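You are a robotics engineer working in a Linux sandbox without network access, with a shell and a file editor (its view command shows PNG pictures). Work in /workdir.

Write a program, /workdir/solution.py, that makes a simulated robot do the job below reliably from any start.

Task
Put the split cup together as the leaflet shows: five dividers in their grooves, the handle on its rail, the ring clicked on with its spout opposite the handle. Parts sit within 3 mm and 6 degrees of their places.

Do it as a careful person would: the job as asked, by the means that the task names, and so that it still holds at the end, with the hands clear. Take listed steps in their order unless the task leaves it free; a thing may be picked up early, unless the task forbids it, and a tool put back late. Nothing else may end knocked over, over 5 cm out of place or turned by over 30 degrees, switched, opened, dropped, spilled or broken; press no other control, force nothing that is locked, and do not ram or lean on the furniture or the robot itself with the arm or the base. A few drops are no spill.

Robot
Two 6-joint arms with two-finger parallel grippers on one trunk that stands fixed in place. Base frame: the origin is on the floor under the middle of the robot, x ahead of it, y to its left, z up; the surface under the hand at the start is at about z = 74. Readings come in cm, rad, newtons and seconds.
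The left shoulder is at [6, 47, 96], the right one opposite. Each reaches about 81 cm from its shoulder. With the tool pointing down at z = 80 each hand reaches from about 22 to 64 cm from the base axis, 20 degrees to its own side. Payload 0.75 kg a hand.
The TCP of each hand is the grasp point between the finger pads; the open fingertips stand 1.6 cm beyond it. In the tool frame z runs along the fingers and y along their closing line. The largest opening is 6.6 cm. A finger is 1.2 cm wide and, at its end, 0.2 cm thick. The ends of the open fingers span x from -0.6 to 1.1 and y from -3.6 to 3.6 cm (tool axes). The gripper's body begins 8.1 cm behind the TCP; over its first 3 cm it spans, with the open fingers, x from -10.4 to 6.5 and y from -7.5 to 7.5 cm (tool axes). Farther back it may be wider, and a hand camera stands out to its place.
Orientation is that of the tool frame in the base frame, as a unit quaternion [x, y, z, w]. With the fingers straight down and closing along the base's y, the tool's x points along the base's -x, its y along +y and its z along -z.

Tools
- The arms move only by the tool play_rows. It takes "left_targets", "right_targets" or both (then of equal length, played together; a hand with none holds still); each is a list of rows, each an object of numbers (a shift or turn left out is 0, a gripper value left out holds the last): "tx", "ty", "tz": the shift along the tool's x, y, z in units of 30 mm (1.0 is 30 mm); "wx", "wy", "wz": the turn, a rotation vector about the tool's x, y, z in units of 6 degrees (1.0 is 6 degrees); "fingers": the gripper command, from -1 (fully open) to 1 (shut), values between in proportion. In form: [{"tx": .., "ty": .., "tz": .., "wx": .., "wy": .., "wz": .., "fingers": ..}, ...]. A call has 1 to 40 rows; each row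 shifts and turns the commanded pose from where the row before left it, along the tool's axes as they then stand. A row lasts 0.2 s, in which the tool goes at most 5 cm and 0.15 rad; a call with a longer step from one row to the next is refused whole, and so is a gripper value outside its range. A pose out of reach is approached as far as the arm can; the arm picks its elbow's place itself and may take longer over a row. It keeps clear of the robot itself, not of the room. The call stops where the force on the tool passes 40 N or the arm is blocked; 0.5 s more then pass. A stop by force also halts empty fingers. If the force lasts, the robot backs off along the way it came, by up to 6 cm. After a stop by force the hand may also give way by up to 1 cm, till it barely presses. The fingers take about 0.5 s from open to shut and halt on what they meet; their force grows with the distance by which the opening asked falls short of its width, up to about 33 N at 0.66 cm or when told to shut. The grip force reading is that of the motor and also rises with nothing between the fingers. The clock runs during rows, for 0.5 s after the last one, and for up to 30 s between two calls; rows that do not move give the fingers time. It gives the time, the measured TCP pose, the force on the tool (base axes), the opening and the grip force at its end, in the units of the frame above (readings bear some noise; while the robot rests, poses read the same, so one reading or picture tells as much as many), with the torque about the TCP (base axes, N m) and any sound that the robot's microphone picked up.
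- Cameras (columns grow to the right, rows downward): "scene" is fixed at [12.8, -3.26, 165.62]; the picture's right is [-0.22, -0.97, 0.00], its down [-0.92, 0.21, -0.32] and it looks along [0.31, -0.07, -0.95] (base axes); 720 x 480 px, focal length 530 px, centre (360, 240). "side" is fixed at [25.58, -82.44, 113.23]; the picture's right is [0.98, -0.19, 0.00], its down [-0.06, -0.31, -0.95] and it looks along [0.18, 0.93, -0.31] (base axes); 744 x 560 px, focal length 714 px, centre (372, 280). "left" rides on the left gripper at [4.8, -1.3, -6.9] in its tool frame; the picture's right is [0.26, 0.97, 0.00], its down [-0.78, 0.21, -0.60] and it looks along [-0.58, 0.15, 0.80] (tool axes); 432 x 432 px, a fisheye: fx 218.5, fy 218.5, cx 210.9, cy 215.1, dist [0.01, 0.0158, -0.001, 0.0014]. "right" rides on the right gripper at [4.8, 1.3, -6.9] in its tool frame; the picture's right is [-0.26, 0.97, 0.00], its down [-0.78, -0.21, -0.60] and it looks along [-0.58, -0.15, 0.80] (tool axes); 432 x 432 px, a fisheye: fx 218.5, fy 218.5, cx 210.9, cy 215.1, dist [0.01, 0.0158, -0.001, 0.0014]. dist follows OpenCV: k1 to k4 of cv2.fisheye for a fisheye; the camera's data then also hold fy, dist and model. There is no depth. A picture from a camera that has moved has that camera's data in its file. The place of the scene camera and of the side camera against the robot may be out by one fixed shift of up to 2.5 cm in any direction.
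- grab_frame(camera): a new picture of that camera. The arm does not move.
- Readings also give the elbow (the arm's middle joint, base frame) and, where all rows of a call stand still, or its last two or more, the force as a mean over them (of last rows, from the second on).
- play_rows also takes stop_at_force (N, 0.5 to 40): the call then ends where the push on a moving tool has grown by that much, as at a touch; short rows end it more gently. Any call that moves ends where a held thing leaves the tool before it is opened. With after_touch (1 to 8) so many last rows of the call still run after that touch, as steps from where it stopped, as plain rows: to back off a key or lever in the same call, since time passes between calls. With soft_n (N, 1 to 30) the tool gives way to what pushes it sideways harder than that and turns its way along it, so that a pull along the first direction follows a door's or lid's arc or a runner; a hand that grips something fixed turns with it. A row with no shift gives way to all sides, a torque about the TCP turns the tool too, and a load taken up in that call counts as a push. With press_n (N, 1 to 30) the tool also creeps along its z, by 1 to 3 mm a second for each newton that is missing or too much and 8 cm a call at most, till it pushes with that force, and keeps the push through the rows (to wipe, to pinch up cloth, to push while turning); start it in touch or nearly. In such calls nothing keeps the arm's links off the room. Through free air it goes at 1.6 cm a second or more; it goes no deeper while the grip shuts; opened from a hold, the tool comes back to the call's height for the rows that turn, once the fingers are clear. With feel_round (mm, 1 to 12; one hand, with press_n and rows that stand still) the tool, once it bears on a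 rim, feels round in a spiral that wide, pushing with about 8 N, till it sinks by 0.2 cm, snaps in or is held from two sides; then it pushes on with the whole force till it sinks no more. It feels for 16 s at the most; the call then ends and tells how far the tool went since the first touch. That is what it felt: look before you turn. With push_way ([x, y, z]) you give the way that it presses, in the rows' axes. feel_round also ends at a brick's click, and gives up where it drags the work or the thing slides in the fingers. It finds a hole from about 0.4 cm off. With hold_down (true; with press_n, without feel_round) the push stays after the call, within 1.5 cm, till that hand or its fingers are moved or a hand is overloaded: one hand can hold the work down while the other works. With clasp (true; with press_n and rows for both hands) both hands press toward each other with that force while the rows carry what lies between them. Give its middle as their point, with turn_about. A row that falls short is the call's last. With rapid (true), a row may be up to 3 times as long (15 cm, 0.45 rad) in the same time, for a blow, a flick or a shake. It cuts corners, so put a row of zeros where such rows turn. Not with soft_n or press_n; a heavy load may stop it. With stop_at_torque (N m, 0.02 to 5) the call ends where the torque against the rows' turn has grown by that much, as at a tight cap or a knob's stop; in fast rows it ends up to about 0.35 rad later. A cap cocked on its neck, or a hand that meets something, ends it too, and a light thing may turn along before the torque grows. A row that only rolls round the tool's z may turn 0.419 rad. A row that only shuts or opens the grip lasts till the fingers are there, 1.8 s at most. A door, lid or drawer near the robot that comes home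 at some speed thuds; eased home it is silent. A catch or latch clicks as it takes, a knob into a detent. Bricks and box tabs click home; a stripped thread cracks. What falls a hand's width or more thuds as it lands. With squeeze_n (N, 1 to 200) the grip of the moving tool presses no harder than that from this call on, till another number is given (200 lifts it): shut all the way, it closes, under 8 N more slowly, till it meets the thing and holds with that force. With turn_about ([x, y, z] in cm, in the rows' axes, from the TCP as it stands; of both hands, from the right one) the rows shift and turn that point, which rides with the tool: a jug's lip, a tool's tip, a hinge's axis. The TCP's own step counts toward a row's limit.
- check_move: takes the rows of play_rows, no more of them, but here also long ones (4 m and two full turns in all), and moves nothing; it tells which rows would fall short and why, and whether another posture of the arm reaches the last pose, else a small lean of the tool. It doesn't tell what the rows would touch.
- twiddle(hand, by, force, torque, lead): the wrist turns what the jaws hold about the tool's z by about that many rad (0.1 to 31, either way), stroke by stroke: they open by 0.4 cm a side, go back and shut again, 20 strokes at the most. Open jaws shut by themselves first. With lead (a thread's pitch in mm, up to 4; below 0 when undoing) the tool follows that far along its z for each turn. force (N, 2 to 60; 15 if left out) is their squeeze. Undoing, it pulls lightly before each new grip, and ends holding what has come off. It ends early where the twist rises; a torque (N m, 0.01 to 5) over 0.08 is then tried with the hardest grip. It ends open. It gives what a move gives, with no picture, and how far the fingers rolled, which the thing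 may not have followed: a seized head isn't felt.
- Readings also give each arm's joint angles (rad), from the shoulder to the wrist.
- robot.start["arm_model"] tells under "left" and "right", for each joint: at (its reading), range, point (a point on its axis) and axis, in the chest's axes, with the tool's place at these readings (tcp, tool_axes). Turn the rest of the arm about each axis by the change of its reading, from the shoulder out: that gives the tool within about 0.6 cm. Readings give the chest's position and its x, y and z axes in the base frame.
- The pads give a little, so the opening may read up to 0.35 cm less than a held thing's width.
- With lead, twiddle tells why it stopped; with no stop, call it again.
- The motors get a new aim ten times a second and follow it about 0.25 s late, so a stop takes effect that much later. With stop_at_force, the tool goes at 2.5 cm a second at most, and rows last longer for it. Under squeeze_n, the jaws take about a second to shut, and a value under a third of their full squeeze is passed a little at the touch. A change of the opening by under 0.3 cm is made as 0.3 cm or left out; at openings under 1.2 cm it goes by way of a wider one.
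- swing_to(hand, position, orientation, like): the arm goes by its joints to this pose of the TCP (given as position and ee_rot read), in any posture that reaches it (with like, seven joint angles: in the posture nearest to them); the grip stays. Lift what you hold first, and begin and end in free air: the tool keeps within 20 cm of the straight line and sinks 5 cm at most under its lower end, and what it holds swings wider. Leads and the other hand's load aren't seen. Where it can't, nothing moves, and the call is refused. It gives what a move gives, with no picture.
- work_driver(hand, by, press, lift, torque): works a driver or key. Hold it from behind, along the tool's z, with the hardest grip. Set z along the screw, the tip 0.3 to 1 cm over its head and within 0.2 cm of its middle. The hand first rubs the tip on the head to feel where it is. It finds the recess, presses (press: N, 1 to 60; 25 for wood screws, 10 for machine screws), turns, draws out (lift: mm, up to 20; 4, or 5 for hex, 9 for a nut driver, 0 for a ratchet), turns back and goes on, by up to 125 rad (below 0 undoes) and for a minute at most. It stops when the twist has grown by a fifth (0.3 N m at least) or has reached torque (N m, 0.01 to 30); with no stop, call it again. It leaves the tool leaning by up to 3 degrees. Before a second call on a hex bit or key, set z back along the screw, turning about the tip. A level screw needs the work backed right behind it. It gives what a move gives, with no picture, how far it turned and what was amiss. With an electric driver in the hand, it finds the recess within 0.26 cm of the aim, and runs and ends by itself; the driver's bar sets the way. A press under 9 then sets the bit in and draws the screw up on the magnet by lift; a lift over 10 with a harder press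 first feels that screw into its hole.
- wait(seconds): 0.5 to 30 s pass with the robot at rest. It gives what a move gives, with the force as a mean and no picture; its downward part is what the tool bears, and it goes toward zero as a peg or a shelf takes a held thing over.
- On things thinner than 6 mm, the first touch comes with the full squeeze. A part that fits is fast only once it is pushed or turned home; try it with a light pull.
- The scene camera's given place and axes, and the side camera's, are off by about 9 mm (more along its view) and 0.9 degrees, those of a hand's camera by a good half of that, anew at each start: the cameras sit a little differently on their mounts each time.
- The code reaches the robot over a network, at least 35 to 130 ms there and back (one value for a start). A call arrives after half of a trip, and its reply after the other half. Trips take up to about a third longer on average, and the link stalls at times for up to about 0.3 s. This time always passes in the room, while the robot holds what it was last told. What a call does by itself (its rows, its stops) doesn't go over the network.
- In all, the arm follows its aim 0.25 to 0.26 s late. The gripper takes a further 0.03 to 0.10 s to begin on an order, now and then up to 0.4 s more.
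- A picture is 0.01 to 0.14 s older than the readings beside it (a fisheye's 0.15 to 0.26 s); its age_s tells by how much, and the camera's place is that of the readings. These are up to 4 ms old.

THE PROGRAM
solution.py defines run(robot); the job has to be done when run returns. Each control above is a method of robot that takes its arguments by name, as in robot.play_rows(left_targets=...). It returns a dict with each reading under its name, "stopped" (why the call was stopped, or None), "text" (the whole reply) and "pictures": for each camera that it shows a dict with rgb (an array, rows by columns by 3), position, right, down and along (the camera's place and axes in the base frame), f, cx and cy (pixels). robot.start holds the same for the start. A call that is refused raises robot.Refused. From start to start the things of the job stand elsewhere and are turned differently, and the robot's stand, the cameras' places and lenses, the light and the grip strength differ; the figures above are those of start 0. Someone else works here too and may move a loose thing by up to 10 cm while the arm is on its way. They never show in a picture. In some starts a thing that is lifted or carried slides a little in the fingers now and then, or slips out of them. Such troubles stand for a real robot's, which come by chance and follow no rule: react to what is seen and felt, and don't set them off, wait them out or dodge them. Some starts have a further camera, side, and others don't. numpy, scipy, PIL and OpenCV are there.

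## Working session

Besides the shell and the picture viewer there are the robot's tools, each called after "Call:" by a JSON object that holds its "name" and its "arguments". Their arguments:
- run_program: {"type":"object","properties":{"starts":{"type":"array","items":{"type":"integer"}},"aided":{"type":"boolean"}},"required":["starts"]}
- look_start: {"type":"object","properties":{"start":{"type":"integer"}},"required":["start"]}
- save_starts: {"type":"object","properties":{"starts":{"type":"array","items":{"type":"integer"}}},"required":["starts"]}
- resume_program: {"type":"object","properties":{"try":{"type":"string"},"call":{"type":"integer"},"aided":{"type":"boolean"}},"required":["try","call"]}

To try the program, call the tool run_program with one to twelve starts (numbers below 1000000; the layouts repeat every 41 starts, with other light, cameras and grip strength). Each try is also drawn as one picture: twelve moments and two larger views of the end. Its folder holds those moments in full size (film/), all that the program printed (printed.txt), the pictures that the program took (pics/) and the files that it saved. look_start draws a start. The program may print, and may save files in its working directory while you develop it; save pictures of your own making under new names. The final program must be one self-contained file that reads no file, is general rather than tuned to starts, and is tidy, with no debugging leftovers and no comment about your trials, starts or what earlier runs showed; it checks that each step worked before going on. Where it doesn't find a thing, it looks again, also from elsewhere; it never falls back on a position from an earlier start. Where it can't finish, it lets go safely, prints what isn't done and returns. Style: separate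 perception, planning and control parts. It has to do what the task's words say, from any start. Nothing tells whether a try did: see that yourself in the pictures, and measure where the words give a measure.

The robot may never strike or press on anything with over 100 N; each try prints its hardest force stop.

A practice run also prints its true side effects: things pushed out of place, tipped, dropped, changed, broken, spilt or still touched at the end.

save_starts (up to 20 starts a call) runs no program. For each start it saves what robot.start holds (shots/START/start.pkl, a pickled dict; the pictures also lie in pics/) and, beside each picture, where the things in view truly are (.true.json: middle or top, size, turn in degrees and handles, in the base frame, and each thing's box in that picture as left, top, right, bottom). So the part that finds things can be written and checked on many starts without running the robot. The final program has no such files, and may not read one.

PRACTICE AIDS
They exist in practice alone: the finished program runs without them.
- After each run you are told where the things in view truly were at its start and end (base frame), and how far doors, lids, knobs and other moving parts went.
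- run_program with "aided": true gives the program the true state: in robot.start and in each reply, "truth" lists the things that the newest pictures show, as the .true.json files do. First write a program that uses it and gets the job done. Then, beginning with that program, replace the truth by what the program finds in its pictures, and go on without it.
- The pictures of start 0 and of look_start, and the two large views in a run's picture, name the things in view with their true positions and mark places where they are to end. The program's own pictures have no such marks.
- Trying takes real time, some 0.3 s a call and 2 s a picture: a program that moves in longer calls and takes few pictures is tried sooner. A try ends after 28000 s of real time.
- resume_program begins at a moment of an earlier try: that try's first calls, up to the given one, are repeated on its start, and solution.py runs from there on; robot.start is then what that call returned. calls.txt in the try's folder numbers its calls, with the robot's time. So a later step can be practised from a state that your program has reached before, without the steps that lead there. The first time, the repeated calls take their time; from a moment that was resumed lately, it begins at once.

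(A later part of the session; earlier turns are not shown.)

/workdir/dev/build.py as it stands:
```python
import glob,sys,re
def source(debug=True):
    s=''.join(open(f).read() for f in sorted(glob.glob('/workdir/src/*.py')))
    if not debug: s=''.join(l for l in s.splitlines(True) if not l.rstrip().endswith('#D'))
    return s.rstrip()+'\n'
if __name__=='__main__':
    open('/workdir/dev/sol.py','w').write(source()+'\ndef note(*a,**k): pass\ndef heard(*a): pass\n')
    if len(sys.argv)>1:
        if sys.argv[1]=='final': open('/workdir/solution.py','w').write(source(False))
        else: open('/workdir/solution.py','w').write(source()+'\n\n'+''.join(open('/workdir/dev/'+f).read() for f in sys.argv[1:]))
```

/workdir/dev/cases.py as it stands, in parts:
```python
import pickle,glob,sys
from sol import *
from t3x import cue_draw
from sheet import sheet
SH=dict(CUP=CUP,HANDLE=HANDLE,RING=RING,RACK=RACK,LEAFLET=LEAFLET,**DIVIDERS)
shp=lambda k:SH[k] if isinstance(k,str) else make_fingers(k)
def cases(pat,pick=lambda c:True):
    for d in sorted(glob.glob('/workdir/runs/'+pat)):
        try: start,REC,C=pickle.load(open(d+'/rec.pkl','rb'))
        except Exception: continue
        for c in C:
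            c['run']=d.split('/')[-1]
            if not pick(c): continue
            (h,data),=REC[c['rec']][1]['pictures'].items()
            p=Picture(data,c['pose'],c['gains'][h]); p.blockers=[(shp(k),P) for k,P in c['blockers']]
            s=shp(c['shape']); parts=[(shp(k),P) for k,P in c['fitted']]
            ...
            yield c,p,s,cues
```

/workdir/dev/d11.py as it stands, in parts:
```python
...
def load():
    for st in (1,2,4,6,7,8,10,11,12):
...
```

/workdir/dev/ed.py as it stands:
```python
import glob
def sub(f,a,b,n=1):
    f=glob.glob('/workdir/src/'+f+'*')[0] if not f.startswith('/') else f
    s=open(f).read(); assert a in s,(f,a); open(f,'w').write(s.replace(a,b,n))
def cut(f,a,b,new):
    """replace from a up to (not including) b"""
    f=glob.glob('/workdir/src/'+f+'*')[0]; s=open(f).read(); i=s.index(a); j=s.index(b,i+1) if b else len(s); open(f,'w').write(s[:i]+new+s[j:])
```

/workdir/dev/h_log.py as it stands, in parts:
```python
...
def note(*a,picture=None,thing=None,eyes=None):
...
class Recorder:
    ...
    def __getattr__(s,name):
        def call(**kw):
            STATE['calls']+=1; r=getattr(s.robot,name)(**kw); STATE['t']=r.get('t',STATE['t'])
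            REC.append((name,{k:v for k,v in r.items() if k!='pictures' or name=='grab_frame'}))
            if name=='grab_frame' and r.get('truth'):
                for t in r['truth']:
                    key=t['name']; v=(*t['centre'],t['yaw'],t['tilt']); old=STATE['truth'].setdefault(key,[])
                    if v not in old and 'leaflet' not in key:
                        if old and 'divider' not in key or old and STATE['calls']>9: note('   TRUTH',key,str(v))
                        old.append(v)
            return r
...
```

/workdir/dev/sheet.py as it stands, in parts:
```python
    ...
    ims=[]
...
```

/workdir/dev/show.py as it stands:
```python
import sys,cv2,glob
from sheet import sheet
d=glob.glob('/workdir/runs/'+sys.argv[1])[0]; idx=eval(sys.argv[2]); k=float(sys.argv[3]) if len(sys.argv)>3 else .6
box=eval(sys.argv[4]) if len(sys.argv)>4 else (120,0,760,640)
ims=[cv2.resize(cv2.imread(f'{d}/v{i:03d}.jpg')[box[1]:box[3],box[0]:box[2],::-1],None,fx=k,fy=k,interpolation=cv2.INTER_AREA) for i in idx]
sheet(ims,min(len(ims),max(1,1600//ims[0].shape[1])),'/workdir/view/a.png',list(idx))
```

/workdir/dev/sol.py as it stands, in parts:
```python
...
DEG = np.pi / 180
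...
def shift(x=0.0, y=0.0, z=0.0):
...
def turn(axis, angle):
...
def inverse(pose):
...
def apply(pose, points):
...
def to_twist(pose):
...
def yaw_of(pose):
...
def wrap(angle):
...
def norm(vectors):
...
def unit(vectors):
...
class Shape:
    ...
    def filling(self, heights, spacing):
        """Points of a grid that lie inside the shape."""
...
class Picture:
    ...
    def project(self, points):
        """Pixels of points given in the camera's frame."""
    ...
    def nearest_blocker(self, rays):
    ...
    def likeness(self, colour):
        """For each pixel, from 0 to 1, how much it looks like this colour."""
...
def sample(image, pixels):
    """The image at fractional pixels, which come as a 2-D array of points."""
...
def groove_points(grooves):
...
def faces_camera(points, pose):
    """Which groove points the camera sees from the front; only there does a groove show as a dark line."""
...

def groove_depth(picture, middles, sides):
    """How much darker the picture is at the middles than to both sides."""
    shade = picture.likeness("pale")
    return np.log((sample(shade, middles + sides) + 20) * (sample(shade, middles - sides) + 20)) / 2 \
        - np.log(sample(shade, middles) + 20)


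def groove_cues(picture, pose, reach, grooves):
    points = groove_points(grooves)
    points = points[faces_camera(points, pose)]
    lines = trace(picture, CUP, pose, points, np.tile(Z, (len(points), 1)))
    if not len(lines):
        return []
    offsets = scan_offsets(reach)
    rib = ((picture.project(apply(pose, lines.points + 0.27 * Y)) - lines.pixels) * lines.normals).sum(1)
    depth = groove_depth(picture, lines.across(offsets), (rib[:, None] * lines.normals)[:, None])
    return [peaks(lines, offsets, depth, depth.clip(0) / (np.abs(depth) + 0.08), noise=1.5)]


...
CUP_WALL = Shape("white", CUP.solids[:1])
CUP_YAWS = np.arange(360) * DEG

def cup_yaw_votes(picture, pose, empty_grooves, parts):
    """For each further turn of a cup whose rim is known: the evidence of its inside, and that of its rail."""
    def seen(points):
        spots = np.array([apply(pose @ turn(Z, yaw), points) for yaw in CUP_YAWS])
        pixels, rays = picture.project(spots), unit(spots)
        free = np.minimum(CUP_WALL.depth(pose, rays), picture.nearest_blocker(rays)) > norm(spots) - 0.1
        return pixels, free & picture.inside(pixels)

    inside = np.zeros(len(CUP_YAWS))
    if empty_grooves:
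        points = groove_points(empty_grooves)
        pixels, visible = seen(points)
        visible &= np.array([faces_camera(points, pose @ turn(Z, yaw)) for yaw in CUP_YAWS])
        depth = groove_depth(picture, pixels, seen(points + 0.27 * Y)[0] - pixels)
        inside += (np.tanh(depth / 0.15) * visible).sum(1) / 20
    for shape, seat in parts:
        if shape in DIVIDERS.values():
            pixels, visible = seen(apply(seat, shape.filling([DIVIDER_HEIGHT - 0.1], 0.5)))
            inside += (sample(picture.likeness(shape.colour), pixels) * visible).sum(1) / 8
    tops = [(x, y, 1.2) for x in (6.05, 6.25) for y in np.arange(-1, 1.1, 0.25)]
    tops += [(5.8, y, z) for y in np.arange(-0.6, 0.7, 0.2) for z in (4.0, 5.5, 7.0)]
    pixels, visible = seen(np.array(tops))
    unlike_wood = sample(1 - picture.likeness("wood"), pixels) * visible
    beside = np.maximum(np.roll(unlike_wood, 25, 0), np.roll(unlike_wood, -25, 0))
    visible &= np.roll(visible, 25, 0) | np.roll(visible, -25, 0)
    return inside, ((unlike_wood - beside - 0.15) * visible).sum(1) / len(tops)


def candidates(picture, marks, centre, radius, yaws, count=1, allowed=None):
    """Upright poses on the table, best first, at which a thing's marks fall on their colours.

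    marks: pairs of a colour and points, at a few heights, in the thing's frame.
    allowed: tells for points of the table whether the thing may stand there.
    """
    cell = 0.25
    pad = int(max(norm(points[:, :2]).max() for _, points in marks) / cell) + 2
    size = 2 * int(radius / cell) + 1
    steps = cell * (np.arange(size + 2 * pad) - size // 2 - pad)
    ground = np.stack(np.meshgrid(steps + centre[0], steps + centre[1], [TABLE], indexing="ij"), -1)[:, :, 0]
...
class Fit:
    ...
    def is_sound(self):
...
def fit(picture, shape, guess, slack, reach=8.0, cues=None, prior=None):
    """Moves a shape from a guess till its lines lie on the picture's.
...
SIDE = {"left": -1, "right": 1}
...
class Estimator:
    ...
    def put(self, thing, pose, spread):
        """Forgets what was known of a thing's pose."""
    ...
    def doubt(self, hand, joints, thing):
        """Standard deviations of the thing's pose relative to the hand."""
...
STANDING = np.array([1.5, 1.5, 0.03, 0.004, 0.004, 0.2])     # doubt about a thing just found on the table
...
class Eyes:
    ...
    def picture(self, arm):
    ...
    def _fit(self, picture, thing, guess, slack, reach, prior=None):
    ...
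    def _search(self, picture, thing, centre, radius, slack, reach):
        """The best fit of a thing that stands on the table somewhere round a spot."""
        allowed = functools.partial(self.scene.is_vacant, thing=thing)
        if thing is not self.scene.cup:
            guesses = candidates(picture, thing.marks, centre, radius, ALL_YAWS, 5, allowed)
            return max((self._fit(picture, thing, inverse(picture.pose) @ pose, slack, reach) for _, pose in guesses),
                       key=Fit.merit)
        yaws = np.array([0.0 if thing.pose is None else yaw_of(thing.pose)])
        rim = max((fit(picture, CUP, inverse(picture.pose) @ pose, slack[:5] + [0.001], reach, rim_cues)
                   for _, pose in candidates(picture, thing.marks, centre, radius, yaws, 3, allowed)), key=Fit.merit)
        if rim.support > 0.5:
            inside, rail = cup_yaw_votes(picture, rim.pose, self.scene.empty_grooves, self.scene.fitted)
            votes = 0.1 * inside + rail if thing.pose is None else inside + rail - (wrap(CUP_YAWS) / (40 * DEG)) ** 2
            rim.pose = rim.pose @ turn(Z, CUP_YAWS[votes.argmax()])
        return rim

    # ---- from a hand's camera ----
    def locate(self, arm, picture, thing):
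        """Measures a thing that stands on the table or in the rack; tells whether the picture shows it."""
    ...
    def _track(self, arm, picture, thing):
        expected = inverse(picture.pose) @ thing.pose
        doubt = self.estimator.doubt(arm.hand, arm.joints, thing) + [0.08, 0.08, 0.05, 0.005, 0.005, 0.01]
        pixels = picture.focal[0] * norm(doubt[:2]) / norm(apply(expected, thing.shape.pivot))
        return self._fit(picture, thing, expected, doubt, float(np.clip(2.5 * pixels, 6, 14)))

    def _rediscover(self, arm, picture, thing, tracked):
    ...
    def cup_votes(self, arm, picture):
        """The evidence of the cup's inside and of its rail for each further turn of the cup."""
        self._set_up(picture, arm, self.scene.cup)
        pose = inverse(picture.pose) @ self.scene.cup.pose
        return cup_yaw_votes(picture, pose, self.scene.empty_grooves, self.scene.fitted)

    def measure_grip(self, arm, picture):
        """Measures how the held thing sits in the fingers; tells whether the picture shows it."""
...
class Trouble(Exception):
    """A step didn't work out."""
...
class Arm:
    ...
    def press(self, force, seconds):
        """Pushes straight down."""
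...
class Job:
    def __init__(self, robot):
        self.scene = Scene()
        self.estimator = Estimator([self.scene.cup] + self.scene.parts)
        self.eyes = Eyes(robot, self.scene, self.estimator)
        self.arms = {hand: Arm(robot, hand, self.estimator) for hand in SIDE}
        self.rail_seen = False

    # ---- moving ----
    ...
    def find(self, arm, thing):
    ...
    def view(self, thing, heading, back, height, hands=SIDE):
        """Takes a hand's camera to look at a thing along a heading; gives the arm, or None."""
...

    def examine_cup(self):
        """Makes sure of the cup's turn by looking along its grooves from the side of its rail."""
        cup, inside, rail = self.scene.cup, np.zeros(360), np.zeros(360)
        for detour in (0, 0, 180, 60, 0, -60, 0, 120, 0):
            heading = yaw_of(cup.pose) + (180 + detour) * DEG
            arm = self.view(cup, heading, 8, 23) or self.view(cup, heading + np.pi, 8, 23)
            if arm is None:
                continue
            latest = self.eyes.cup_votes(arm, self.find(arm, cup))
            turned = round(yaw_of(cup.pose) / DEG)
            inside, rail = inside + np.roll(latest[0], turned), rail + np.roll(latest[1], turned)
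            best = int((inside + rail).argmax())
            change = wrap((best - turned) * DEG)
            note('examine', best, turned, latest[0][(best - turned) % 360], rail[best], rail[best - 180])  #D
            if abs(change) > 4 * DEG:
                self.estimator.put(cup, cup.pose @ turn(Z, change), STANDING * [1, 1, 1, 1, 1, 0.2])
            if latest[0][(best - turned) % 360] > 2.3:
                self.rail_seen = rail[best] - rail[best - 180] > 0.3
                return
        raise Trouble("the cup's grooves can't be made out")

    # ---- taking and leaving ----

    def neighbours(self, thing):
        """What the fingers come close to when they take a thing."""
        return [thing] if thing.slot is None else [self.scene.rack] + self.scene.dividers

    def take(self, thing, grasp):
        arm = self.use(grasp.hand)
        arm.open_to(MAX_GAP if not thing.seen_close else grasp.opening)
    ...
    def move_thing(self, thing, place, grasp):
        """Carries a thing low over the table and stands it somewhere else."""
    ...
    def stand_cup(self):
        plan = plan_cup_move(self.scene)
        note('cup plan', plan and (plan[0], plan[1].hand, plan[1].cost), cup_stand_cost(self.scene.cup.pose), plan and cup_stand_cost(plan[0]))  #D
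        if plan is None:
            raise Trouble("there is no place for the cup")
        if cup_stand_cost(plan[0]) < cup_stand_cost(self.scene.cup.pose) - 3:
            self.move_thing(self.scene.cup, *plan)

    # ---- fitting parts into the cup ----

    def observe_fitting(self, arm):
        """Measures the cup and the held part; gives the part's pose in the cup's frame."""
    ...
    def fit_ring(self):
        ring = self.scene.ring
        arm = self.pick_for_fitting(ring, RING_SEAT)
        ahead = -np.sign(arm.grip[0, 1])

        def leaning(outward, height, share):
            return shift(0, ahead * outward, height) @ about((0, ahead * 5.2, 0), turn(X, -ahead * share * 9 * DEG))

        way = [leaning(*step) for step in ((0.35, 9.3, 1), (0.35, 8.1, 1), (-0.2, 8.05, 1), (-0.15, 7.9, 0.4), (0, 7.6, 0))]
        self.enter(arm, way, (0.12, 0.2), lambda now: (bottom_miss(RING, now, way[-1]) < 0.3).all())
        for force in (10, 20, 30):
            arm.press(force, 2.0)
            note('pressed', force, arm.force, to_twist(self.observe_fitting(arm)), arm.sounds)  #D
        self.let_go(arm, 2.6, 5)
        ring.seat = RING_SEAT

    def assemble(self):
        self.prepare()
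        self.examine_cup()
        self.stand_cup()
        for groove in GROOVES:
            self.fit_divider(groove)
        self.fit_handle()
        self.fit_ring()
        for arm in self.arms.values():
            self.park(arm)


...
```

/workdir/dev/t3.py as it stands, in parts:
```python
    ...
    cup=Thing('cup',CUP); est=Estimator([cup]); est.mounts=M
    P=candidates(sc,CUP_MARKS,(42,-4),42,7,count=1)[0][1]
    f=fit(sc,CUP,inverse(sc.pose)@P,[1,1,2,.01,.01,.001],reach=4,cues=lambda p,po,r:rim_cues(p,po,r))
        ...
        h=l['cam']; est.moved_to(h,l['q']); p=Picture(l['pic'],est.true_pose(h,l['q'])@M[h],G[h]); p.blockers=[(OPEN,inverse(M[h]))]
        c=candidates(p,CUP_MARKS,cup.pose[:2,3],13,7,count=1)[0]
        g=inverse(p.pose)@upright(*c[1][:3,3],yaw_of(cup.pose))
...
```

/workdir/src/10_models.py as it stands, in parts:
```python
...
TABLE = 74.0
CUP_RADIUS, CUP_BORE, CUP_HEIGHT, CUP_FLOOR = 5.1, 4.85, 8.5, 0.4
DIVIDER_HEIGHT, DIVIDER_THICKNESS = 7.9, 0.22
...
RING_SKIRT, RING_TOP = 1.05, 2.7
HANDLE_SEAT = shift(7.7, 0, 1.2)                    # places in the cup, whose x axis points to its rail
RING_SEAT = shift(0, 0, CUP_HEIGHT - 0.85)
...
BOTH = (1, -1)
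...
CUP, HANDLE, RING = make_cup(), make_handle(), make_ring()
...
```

View /workdir/view/a.png

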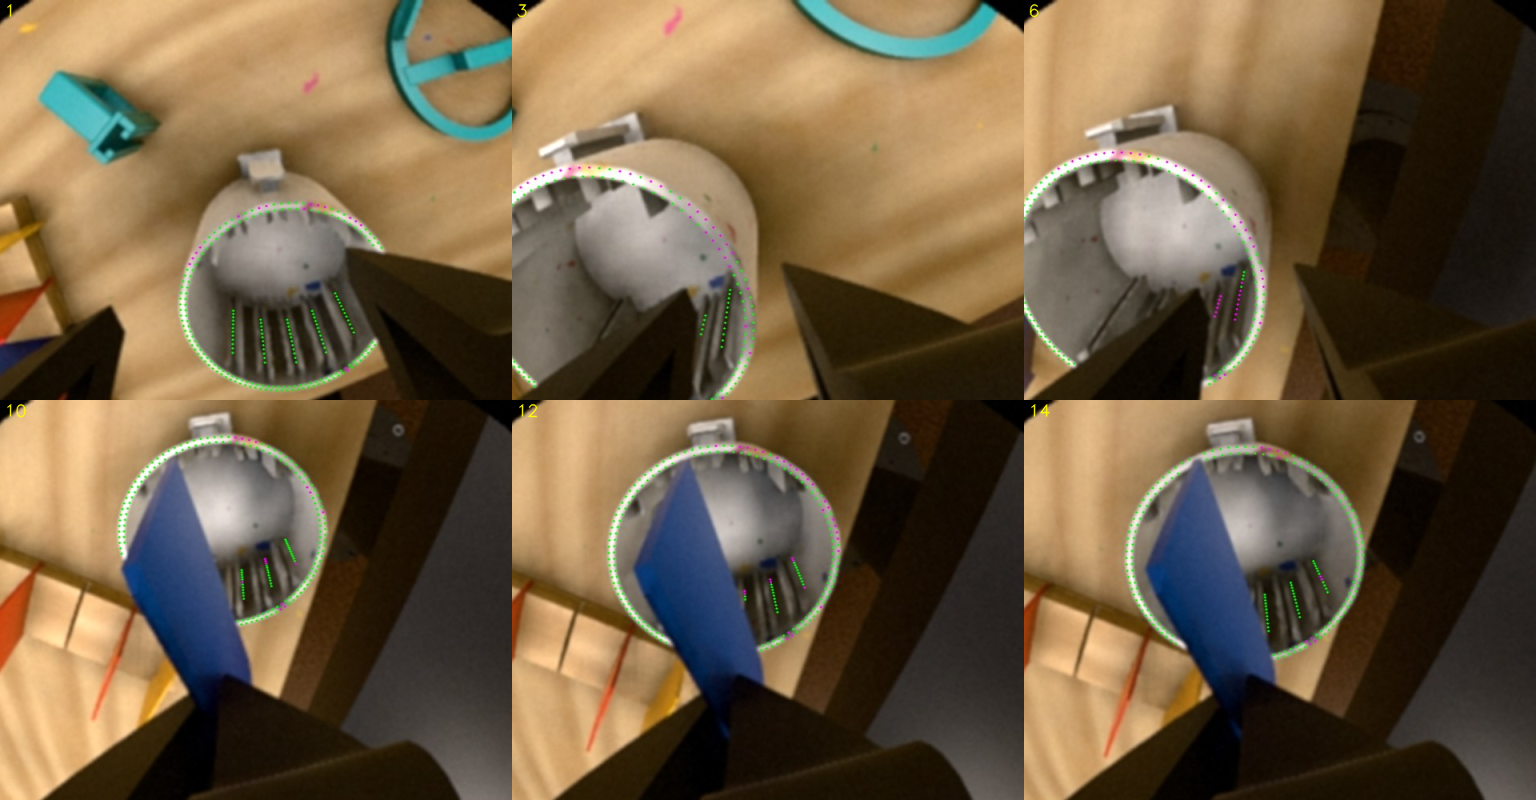

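```bash
cd /workdir/dev; python3 - <<'E'
from ed import *
cut('20','def groove_depth','def groove_cues','''def groove_depth(picture, middles, ribs):
    """How clearly the picture shows a dark line between two light ribs that have dark gaps beside them."""
    def shade(steps):
        return np.mean([np.log(sample(picture.likeness("pale"), middles + step * ribs) + 20) for step in steps], axis=0)

    return shade(BOTH) - np.maximum(shade([0]), shade([-2.6, 2.6]))


''')
E
python3 build.py; cat > t8.py <<'E'
from cases import *
for c,p,s,cues in cases(sys.argv[1],eval('lambda c:'+sys.argv[2])):
    a,b=cup_yaw_votes(p,c['fit'],c['empty'],[(shp(k),P) for k,P in c['fitted']])
    k=np.argsort(-a*((a>=np.roll(a,1))&(a>np.roll(a,-1)))*(abs(wrap(CUP_YAWS))<1.6))[:3]
    print(c['run'],c['n'],'at0 %.2f'%a[0],[(round(wrap(i*DEG)/DEG),round(float(a[i]),2)) for i in k],'rail',round(wrap(b.argmax()*DEG)/DEG),round(b.max(),2), 'sup %.2f'%fit(p,s,c['fit'],[.2,.2,.2,.02,.02,.01],4,cues).support)
E
python3 t8.py "01[34]*" "c['shape']=='CUP' and c['n']<21"; sed -i 's/42,7,count=1/42,np.zeros(1),count=1/; s/13,7,count=1/13,np.zeros(1),count=1/' t3.py; python3 t3.py "(1,)" | grep -v cand
```

```text
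013_start0 1 at0 1.79 [(0, 1.79), (-26, 1.63), (25, 1.41)] rail 1 0.67 sup 0.86
013_start0 2 at0 0.36 [(-44, 0.53), (-28, 0.49), (-1, 0.46)] rail -4 0.22 sup 0.91
013_start0 3 at0 -0.19 [(-20, 0.6), (-46, 0.01), (-130, 0.0)] rail -87 0.37 sup 0.74
013_start0 4 at0 0.00 [(-82, 0.03), (-132, 0.0), (-122, -0.43)] rail -88 0.19 sup 0.73
013_start0 5 at0 0.00 [(-33, 0.27), (-26, 0.25), (-82, 0.24)] rail -88 0.21 sup 0.76
013_start0 6 at0 -0.50 [(-21, 0.2), (-30, 0.07), (-79, 0.05)] rail -86 0.5 sup 0.79
013_start0 10 at0 1.11 [(25, 1.36), (-1, 1.35), (-27, 0.35)] rail -1 0.84 sup 0.93
013_start0 12 at0 1.28 [(25, 1.45), (0, 1.28), (-29, 0.36)] rail 0 0.81 sup 0.85
013_start0 14 at0 1.38 [(26, 1.61), (0, 1.38), (-36, 0.5)] rail 0 0.77 sup 0.87
013_start0 16 at0 1.49 [(0, 1.49), (26, 1.25), (41, 0.66)] rail 2 0.1 sup 0.80
013_start0 20 at0 2.79 [(1, 2.91), (-47, 1.16), (66, 0.77)] rail 2 0.8 sup 0.94
014_start0 1 at0 1.80 [(0, 1.8), (25, 1.4), (-27, 1.32)] rail 1 0.64 sup 0.89
014_start0 2 at0 0.34 [(-2, 0.47), (-27, 0.39), (-43, 0.34)] rail -4 0.16 sup 0.92
014_start0 3 at0 0.01 [(-19, 0.59), (-77, 0.11), (-45, 0.02)] rail -87 0.35 sup 0.79
014_start0 4 at0 0.00 [(-23, 0.01), (-15, 0.01), (-129, 0.0)] rail -88 0.18 sup 0.74
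014_start0 5 at0 0.00 [(-27, 0.22), (-34, 0.22), (-83, 0.11)] rail -90 0.16 sup 0.72
014_start0 6 at0 -1.09 [(-23, 0.46), (-51, 0.08), (-82, 0.05)] rail -83 0.43 sup 0.80
014_start0 10 at0 -1.58 [(17, 1.45), (-9, 1.37), (-44, 0.2)] rail -8 0.81 sup 0.85
014_start0 12 at0 -1.37 [(-10, 1.14), (17, 0.94), (-36, 0.6)] rail -6 0.77 sup 0.84
014_start0 14 at0 -1.63 [(17, 1.24), (-10, 0.94), (-37, 0.6)] rail -7 0.75 sup 0.86
014_start0 16 at0 -1.14 [(-9, 1.1), (17, 0.92), (-36, 0.45)] rail -7 0.15 sup 0.80
014_start0 20 at0 0.76 [(-10, 1.62), (2, 1.04), (17, 1.0)] rail -4 0.62 sup 0.83
start 1 scene 0.98 rail 2 0.52 in -67 0.0
   sum in 1 2.94 rail 0 0.65 all 1 3.58 next 2.47 flip 2.47
start 2 scene 1.0 rail 3 0.29 in -23 0.0
   sum in -2 2.88 rail -159 0.47 all -1 3.24 next 2.6 flip 2.6
start 4 scene 1.0 rail -1 0.56 in -26 0.61
   sum in -179 5.41 rail -1 0.28 all 1 5.67 next 5.04 flip 5.04
start 6 scene 1.0 rail 0 0.65 in -31 0.0
   sum in -1 4.12 rail 1 1.14 all -1 5.13 next 3.71 flip 3.71
start 7 scene 0.99 rail 2 0.66 in 0 0.96
   sum in 0 3.3 rail 0 0.88 all 0 4.18 next 3.08 flip 3.08
start 8 scene 1.0 rail 3 0.64 in -104 0.05
   sum in 180 3.54 rail 0 1.13 all 0 4.65 next 3.36 flip 3.36
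start 10 scene 1.0 rail 1 0.81 in -1 1.06
   sum in -1 3.19 rail -1 1.52 all -1 4.72 next 3.09 flip 3.09
start 11 scene 1.0 rail 2 0.36 in -110 0.0
   sum in 0 4.94 rail 2 0.66 all 0 5.59 next 4.9 flip 4.9
start 12 scene 0.97 rail 0 0.67 in -167 0.0
   sum in -179 2.76 rail 1 0.66 all 1 3.42 next 2.47 flip 2.47
```

```bash
cd /workdir/dev; python3 - <<'E'
from ed import *
cut('20','def cup_yaw_votes','def candidates','''def cup_yaw_votes(picture, pose, empty_grooves, parts):
    """The evidence for each further turn of a cup whose rim is known."""
    turns = np.array([pose @ turn(Z, yaw) for yaw in CUP_YAWS])

    def seen(points):
        spots = np.asarray(points) @ turns[:, :3, :3].transpose(0, 2, 1) + turns[:, None, :3, 3]
        pixels, rays = picture.project(spots), unit(spots)
        free = np.minimum(CUP_WALL.depth(pose, rays), picture.nearest_blocker(rays)) > norm(spots) - 0.1
        return pixels, free & picture.inside(pixels)

    votes = np.zeros(len(CUP_YAWS))
    if empty_grooves:
        points = groove_points(empty_grooves)
        pixels, visible = seen(points)
        visible &= np.array([faces_camera(points, turned) for turned in turns])
        depth = groove_depth(picture, pixels, seen(points + 0.27 * Y)[0] - pixels)
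        votes += (np.tanh(depth / 0.1) * visible).sum(1) / 20
    for shape, seat in parts:
        if shape is not RING:
            top = apply(seat, shape.filling([shape.high[2] - 0.1], 0.5))
            pixels, visible = seen(top)
            votes += 2 * ((sample(picture.likeness(shape.colour), pixels) - 0.3) * visible).mean(1)
    rail = [(x, y, 1.2) for x in (6.05, 6.25) for y in np.arange(-1, 1.1, 0.25)]
    rail += [(5.8, y, z) for y in np.arange(-0.6, 0.7, 0.2) for z in (4.0, 5.5, 7.0)]
    pixels, visible = seen(rail)
    unlike_wood = sample(1 - picture.likeness("wood"), pixels) * visible
    beside = np.maximum(np.roll(unlike_wood, 25, 0), np.roll(unlike_wood, -25, 0))
    visible &= np.roll(visible, 25, 0) & np.roll(visible, -25, 0)
    return votes + 3 * ((unlike_wood - beside - 0.1) * visible).mean(1)


def lead_of(votes):
    """How far the best turn is ahead of all turns that aren't near it."""
    ranked = np.roll(votes, -votes.argmax())
    return ranked[0] - ranked[8:-7].max()


''')
sub('20','depth.clip(0) / (np.abs(depth) + 0.08), noise=1.5)','depth.clip(0) / (np.abs(depth) + 0.05), noise=1.5)')
sub('35','''        if rim.support > 0.5:
            inside, rail = cup_yaw_votes(picture, rim.pose, self.scene.empty_grooves, self.scene.fitted)
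            votes = 0.1 * inside + rail if thing.pose is None else inside + rail - (wrap(CUP_YAWS) / (40 * DEG)) ** 2
            rim.pose = rim.pose @ turn(Z, CUP_YAWS[votes.argmax()])
        return rim
''','''        rim.pose = self._turned(picture, rim.pose, np.inf if thing.pose is None else 25 * DEG)
        return self._fit(picture, thing, rim.pose, slack[:5] + [0.02], 3)

    def _turned(self, picture, pose, doubt):
        """The cup's pose with the turn that the picture speaks for most."""
        votes = cup_yaw_votes(picture, pose, self.scene.empty_grooves, self.scene.fitted)
        return pose @ turn(Z, CUP_YAWS[np.argmax(votes - 0.3 * (wrap(CUP_YAWS) / doubt) ** 2)])
''')
sub('35','''        return self._fit(picture, thing, expected, doubt, float(np.clip(2.5 * pixels, 6, 14)))
''','''        reach = float(np.clip(2.5 * pixels, 6, 14))
        if thing is self.scene.cup:
            rim = fit(picture, CUP, expected, np.r_[doubt[:5], 0.001], reach, rim_cues)
            return self._fit(picture, thing, self._turned(picture, rim.pose, doubt[5] + 2 * DEG), doubt, 4)
        return self._fit(picture, thing, expected, doubt, reach)
''')
sub('35','"""The evidence of the cup\'s inside and of its rail for each further turn of the cup."""','"""The evidence for each turn of the cup in the base frame, by degrees."""')
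sub('35','''        return cup_yaw_votes(picture, pose, self.scene.empty_grooves, self.scene.fitted)

    def measure''','''        votes = cup_yaw_votes(picture, pose, self.scene.empty_grooves, self.scene.fitted)
        return np.roll(votes, round(yaw_of(self.scene.cup.pose) / DEG))

    def measure''')
cut('60','    def examine_cup','    # ---- taking','''    def examine_cup(self, hands=SIDE):
        """Makes sure of the cup's turn by looking along its grooves, first from the side of its rail."""
        cup, votes = self.scene.cup, np.zeros(360)
        for detour in (0, 0, 180, 50, 0, -50, 0, 120, -120, 0):
            heading = yaw_of(cup.pose) + (180 + detour) * DEG
            arm = self.view(cup, heading, 7, 23, hands) or self.view(cup, heading + np.pi, 7, 23, hands)
            if arm is None:
                continue
            votes = 0.6 * votes + self.eyes.cup_votes(arm, self.find(arm, cup))
            change = wrap(votes.argmax() * DEG - yaw_of(cup.pose))
            note('examine', arm.hand, detour, change / DEG, votes.max(), lead_of(votes))  #D
            if abs(change) > 3 * DEG:
                self.estimator.put(cup, cup.pose @ turn(Z, change), STANDING * [1, 1, 1, 1, 1, 0.3])
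            elif votes.max() > 2.0 and lead_of(votes) > 0.8:
                return
        raise Trouble("the cup's grooves can't be made out")

''')
sub('60','''            self.move_thing(self.scene.cup, *plan)
''','''            self.move_thing(self.scene.cup, *plan)
        self.examine_cup(["left"])
''')
sub('60','        self.rail_seen = False\n','')
sub('10','5.1, 4.85, 8.5, 0.4','5.1, 4.85, 8.5, 0.47')
sub('10','shift(7.7, 0, 1.2) ','shift(7.7, 0, 1.18)')
E
python3 build.py h_log.py; cat > t8.py <<'E'
from cases import *
for c,p,s,cues in cases(sys.argv[1],eval('lambda c:'+sys.argv[2])):
    a=cup_yaw_votes(p,c['fit'],c['empty'],[(shp(k),P) for k,P in c['fitted']])
    k=np.argsort(-a*((a>=np.roll(a,1))&(a>np.roll(a,-1))))[:3]
    print(c['run'],c['n'],'at0 %.2f'%a[0],[(round(wrap(i*DEG)/DEG),round(float(a[i]),2)) for i in k], 'sup %.2f'%fit(p,s,c['fit'],[.2,.2,.2,.02,.02,.01],4,cues).support)
E
python3 t8.py "01[34]*" "c['shape']=='CUP' and c['n'] in (1,3,6,10,16,26,49,72,81)"
```

```text
013_start0 1 at0 3.92 [(0, 3.92), (-180, 1.79), (154, 1.63)] sup 0.86
013_start0 3 at0 -0.41 [(-90, 0.71), (160, 0.61), (-87, 0.58)] sup 0.74
013_start0 6 at0 -1.03 [(-87, 1.16), (-80, 1.06), (158, 0.27)] sup 0.81
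013_start0 10 at0 3.73 [(-1, 4.1), (179, 1.44), (-155, 1.41)] sup 0.93
013_start0 16 at0 1.51 [(-180, 1.54), (0, 1.51), (-154, 1.22)] sup 0.80
013_start0 26 at0 2.22 [(-180, 2.39), (0, 2.22), (151, 0.96)] sup 0.79
013_start0 49 at0 4.46 [(-180, 4.47), (0, 4.46), (173, 0.89)] sup 0.86
013_start0 72 at0 2.64 [(-1, 2.86), (1, 2.71), (179, 2.65)] sup 0.94
013_start0 81 at0 3.47 [(0, 3.47), (-180, 2.39), (-138, -1.57)] sup 0.66
014_start0 1 at0 3.84 [(0, 3.84), (-180, 1.82), (-155, 1.58)] sup 0.89
014_start0 3 at0 -0.09 [(-90, 0.61), (161, 0.6), (-95, 0.55)] sup 0.79
014_start0 6 at0 -1.64 [(-83, 1.39), (-89, 0.53), (157, 0.47)] sup 0.80
014_start0 10 at0 -0.86 [(-9, 3.9), (-163, 1.49), (171, 1.41)] sup 0.85
014_start0 16 at0 -1.50 [(-9, 1.43), (171, 1.15), (-163, 0.94)] sup 0.79
014_start0 26 at0 0.96 [(-9, 2.07), (-4, 1.63), (0, 0.96)] sup 0.84
014_start0 49 at0 2.22 [(2, 2.27), (0, 2.22), (-178, 1.93)] sup 0.88
```

Call:
{"name": "run_program", "arguments": {"starts": [0], "aided": true}}

```text
start 0: the program ran to its end; ended at 482 s after 275 calls; force stops 0; side effects: split ring is still touched; picture: runs/015_start0/film.png
truly, at the start (base frame, cm): split cup middle [35.2, -11.7, 78.2], turned -19.0 degrees; blue divider middle [38.4, 7.7, 78.5], turned -112.0 degrees; yellow divider middle [46.3, 4.4, 78.5], turned -112.0 degrees; yellow divider middle [30.8, 10.8, 78.5], turned -112.0 degrees; red divider middle [34.5, 9.3, 78.5], turned -112.0 degrees; red divider middle [42.3, 6.1, 78.5], turned -112.0 degrees; cup handle middle [47.2, -7.8, 76.9], turned 14.0 degrees; spout ring middle [42.1, -28.7, 75.3], turned 179.0 degrees; divider rack middle [38.5, 7.7, 75.1], turned -112.0 degrees; split cup leaflet middle [70.7, -7.2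, 87.3], turned -70.0 degrees
truly, at the end (base frame, cm): split cup middle [27.9, -2.2, 78.2], turned -68.0 degrees; blue divider middle [27.6, -1.5, 78.4], turned -68.0 degrees; yellow divider middle [26.0, -2.2, 78.4], turned -68.0 degrees; yellow divider middle [29.2, -0.9, 78.4], turned -68.0 degrees; red divider middle [30.7, -0.4, 78.4], turned -68.0 degrees; red divider middle [24.5, -2.8, 78.4], turned -68.0 degrees; cup handle middle [30.5, -8.7, 78.1], turned -68.0 degrees; spout ring middle [27.3, -0.7, 83.2], turned -68.0 degrees; divider rack middle [38.8, 7.5, 75.1], turned -112.0 degrees; red painting middle [32.6, 55.0, 74.8], turned -96.0 degrees; purple painting middle [45.6, 55.0, 74.8], turned -82.0 degrees; split cup leaflet middle [70.7, -7.2, 87.3], turned -70.0 degrees
Not done: the cup isn't where it was
calls 275 t 482.2 cpu 38
```

```bash
cd /workdir; d=$(ls -d runs/* | tail -1); grep "entered\|down\|examine" $d/log.txt;  sed -n '/shut ring/,$p' $d/log.txt | grep -v "TRUTH.*divider" | cut -c1-250
```

```text
c12 examine right 0 1.26 4.88 2.54
c28 set down 0.37 74.14
c36 examine left 0 -0.23 2.22 0.00
c39 examine left 0 -153.83 3.69 0.75
c42 examine left 180 155.48 5.52 2.16
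c45 examine left 50 0.32 4.47 1.14
c72 entered 0.28 <-0.15 0.03 0.26 | -0.2 0.0 -0.1> [0.15, 0.04]
c73 down -0.07 [0.5, -0.1, 0.8]
c103 entered 0.31 <0.08 0.01 0.26 | 0.0 -0.2 0.1> [0.08, 0.02]
c104 down 0.12 [0.1, 0.2, 1.8]
c132 entered 0.28 <-0.11 -0.02 0.24 | -0.2 0.1 -0.1> [0.11, 0.03]
c133 down 0.09 [1.2, -2.0, 1.7]
c163 entered 0.40 <0.19 0.03 0.28 | 0.4 -0.4 0.1> [0.19, 0.03]
c164 down 0.34 [-0.7, -1.2, 1.8]
c206 entered 0.21 <-0.12 -0.05 0.07 | -0.4 -0.2 0.3> [0.13, 0.07]
c207 down 0.01 [0.0, -0.8, 2.3]
c241 entered 0.02 <0.03 -0.00 0.02 | -0.1 0.3 -0.3> [0.04, 0.01]
c242 down 0.20 [0.4, -0.7, 3.9]
c272 entered 0.45 <-0.05 0.01 0.45 | -0.0 0.2 -0.3> [0.08, 0.03]
c256 shut ring 1.08 -0.14 <0.16 -0.12 -0.10 | -0.3 -0.1 0.6>
c260    TRUTH spout ring (27.6, -0.9, 87.3, -68.0, 9)
c260 grip ring [sup 0.92 n 303] (0.14 0.02 2.74 yaw -89.5 lean 179.6) #81
c260 locate cup [sup 0.94 n 181] #82
c263    TRUTH spout ring (27.5, -0.6, 85.9, -67.0, 9)
c263 grip ring [sup 0.91 n 297] (0.14 0.02 2.74 yaw -89.5 lean 179.5) #83
c263 locate cup [sup 0.77 n 152] #84
c269    TRUTH spout ring (27.6, -0.8, 85.4, -67.0, 9)
c269 grip ring [sup 0.89 n 292] (0.14 0.02 2.74 yaw -89.5 lean 179.6) #85
c269 locate cup [sup 0.71 n 131] #86
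c269 hover [0.05, 0.11] 0.11
c272    TRUTH split cup (27.8, -2.4, 78.2, -68.0, 0)
c272    TRUTH spout ring (27.2, -0.9, 83.2, -68.0, 0)
c272 grip ring [sup 0.95 n 298] (0.15 0.01 2.73 yaw -89.6 lean 179.4) #87
c272 locate cup [sup 0.85 n 87] #88
c272 entered 0.45 <-0.05 0.01 0.45 | -0.0 0.2 -0.3> [0.08, 0.03]
c275    TRUTH split cup (27.9, -2.2, 78.2, -68.0, 0)
c275    TRUTH cup handle (30.5, -8.7, 78.1, -68.0, 1)
c275    TRUTH spout ring (27.3, -0.7, 83.2, -68.0, 1)
c275 grip ring [sup 0.95 n 300] (0.15 0.01 2.72 yaw -89.6 lean 179.3) #89
c275 locate cup [sup 0.28 n 10] #90
```

```bash
cd /workdir/dev; python3 show.py 015_start0 "(7,8,9,86,88,90)" .8 "(110,0,750,540)"; python3 - <<'E'
import pickle
s,R,C=pickle.load(open('../runs/015_start0/rec.pkl','rb'))
r=[r for n,r in R if n=='play_rows'][-1]; print(r['text'][:900]); print(list(r))
print([(t['name'],t['foot_top_z']) for t in [r for n,r in R if n=='grab_frame'][-1]['truth'] if 'ring' in t['name']])
E
sed -n '/c16[4-9]/,/c206/p' ../runs/015_start0/log.txt | grep -v TRUTH | cut -c1-100
```

```text
t: 481.2
left_position: [30.02, 59.26, 105.09]
left_ee_rot: [-0.006, 0.998, -0.008, 0.065]
left_ft_force: [0.3, -1.2, 0.0]
left_mean force: [0.03, -0.14, -0.14]
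left_wrist_torque: [0.01, 0.0, 0.03]
left_finger_gap: 0.84
left_grasp_force: 0.0
left_joint angles: [-0.529, -0.365, 0.0, 1.977, 0.079, 1.426, -0.527]
left_elbow: [1.61, 44.37, 126.11]
right_position: [27.58, -1.33, 84.63]
right_ee_rot: [-0.153, 0.988, 0.002, 0.016]
right_ft_force: [0.1, 0.0, 12.1]
right_mean force: [0.68, 1.18, 9.3]
right_wrist_torque: [-0.38, 0.27, 0.02]
right_finger_gap: 1.08
right_grasp_force: 33.0
right_joint angles: [1.138, 0.637, 0.0, 1.346, -0.024, 1.138, 0.84]
right_elbow: [15.5, -26.52, 116.6]
right joints allow a turn about the tool's z of: [2.094, -3.84]
chest position: [-0.01, -0.02, 95.99]
chest axes: [[1.0, 0.0, 0.0001], [0.0, 1.0, 0.0001], [-0.0001, -0.0001, 1.0]]
['stopped', 'text', 't', 'left_position', 'left_ee_rot', 'left_ft_force', 'left_mean force', 'left_wrist_torque', 'left_finger_gap', 'left_grasp_force', 'left_joint angles', 'left_elbow', 'right_position', 'right_ee_rot', 'right_ft_force', 'right_mean force', 'right_wrist_torque', 'right_finger_gap', 'right_grasp_force', 'right_joint angles', 'right_elbow', "right joints allow a turn about the tool's z of", 'chest position', 'chest axes', 'truth']
[('spout ring', [81.7, 84.6])]
c164 down 0.34 [-0.7, -1.2, 1.8]
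c171 rack 0.83 (39.00 7.75 74.00 yaw -109.0 lean 0.0)
c171 locate red divider [sup 1.00 n 87] #51
c171 approach red divider 6 0.96
c175 locate red divider [sup 0.99 n 83] #52
c175 approach red divider 2.60 0.22
c177 shut red divider 0.13 0.08 <0.02 -0.08 0.20 | -0.2 0.1 0.4>
c182 grip red divider [sup 0.95 n 83] (2.88 0.00 7.46 yaw -179.9 lean 158.8) #53
c182 locate cup [sup 0.98 n 268] #54
c185 grip red divider [sup 0.95 n 83] (2.84 0.01 7.48 yaw -179.7 lean 159.0) #55
c185 locate cup [sup 0.99 n 273] #56
c191 grip red divider [sup 0.97 n 84] (2.91 -0.00 7.46 yaw -179.9 lean 158.5) #57
c191 locate cup [sup 0.99 n 270] #58
c191 hover [0.19, 0.13] -0.18
c197 grip red divider [sup 0.97 n 84] (2.88 0.01 7.45 yaw -179.9 lean 158.8) #59
c197 locate cup [sup 0.99 n 273] #60
c197 hover [0.26, 0.03] -0.00
c203 grip red divider [sup 0.95 n 83] (2.91 0.00 7.44 yaw -179.9 lean 158.4) #61
c203 locate cup [sup 0.98 n 271] #62
c203 hover [0.12, 0.08] 0.23
```

View /workdir/view/a.png

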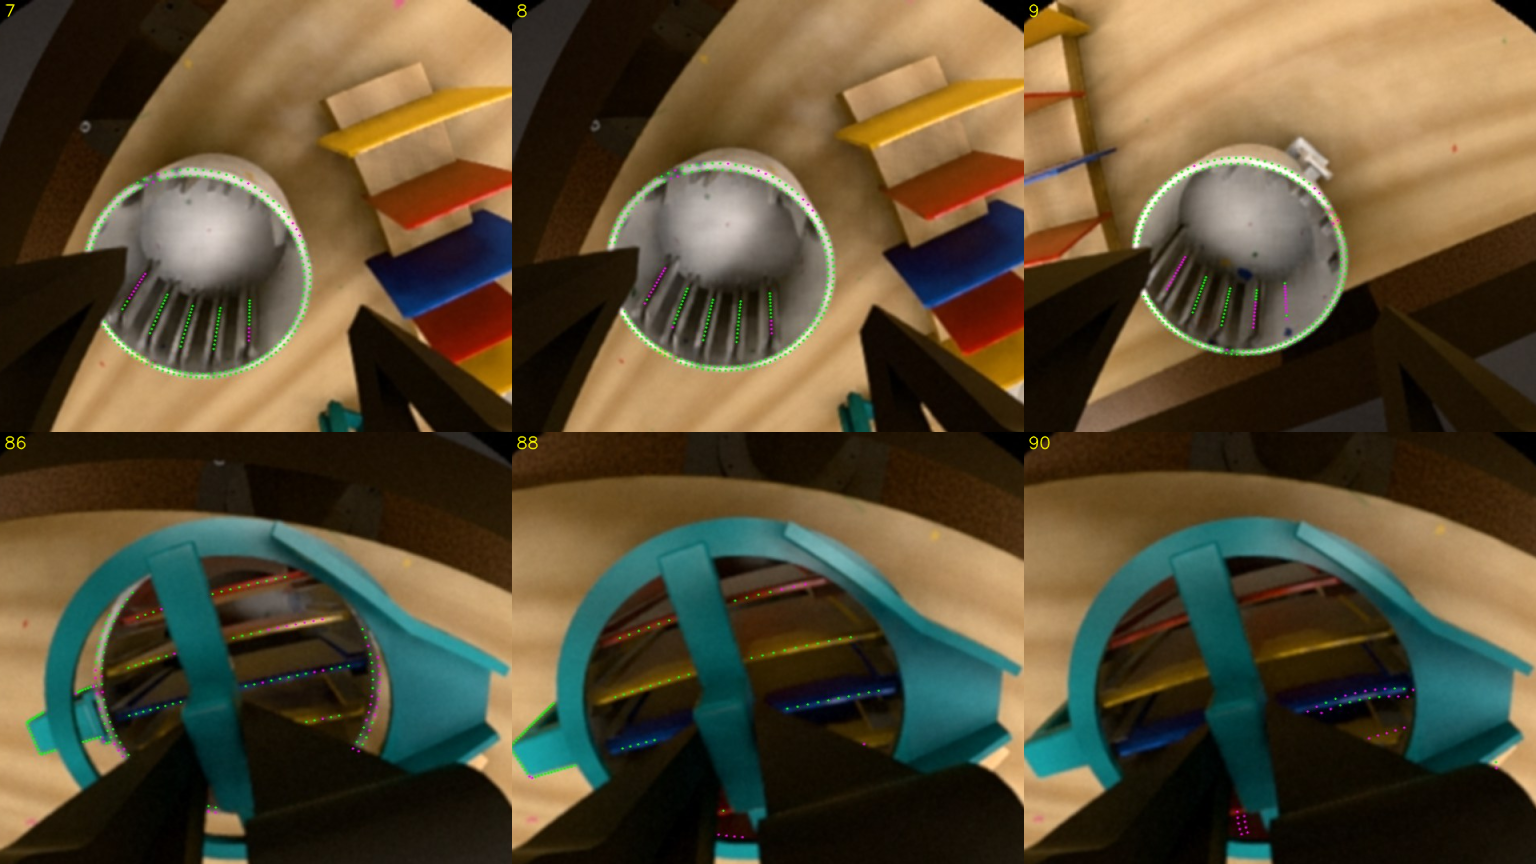

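```bash
cd /workdir/dev; python3 - <<'E'
from ed import *
sub('20','sample(1 - picture.likeness("wood"), pixels) * visible','sample(picture.likeness("not wood"), pixels) * visible')
sub('35','''            return self._fit(picture, thing, self._turned(picture, rim.pose, doubt[5] + 2 * DEG), doubt, 4)
''','''            if rim.is_sound():
                return self._fit(picture, thing, self._turned(picture, rim.pose, doubt[5] + 2 * DEG), doubt, 4)
''')
cut('60','    def examine_cup','    # ---- taking','''    def examine_cup(self, with_rail):
        """Makes sure of the line of the cup's grooves, and if asked, of the end at which its rail is."""
        cup = self.scene.cup
        votes = np.exp(-(wrap(2 * (CUP_YAWS - yaw_of(cup.pose))) / (24 * DEG)) ** 2)
        for detour in (0, 180, 50, 0, -50, 0, 120, -120, 0):
            heading = yaw_of(cup.pose) + (180 + detour) * DEG
            arm = self.view(cup, heading, 7, 23) or self.view(cup, heading + np.pi, 7, 23)
            if arm is None:
                continue
            votes = 0.8 * votes + self.eyes.cup_votes(arm, self.find(arm, cup))
            change = wrap(votes.argmax() * DEG - yaw_of(cup.pose))
            lead = lead_of(votes if with_rail else np.maximum(votes[:180], votes[180:]))
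            note('examine', arm.hand, detour, change / DEG, votes.max(), lead)  #D
            if abs(change) > 3 * DEG and (with_rail or lead > 1.2 or abs(change) < 170 * DEG):
                self.estimator.put(cup, cup.pose @ turn(Z, change), STANDING * [1, 1, 1, 1, 1, 0.3])
            if abs(wrap(2 * change)) < 8 * DEG and votes.max() > 2.2 and lead > 1.0:
                return
        raise Trouble("the cup's grooves can't be made out")

''')
sub('60','        self.examine_cup(["left"])\n','')
sub('60','''        self.examine_cup()
        self.stand_cup()
''','''        self.examine_cup(with_rail=False)
        self.stand_cup()
        self.examine_cup(with_rail=True)
''')
sub('60','''        for force in (10, 20, 30):
            arm.press(force, 2.0)
            note('pressed', force, arm.force, to_twist(self.observe_fitting(arm)), arm.sounds)  #D
''','''        for force in (10, 16, 22, 30):
            arm.press(force, 2.0)
            picture = self.eyes.picture(arm); self.eyes.measure_grip(arm, picture); self.eyes.locate(arm, picture, self.scene.cup)  #D
            note('pressed', force, arm.force, to_twist(inverse(self.scene.cup.pose) @ arm.pose @ arm.grip), arm.sounds)  #D
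''')
sub('/workdir/dev/h_log.py',"v=(*t['centre'],t['yaw'],t['tilt'])","v=(*t['centre'],t['yaw'],t['tilt'],*t['foot_top_z'])")
E
python3 build.py h_log.py
```

```text
(no output)
```

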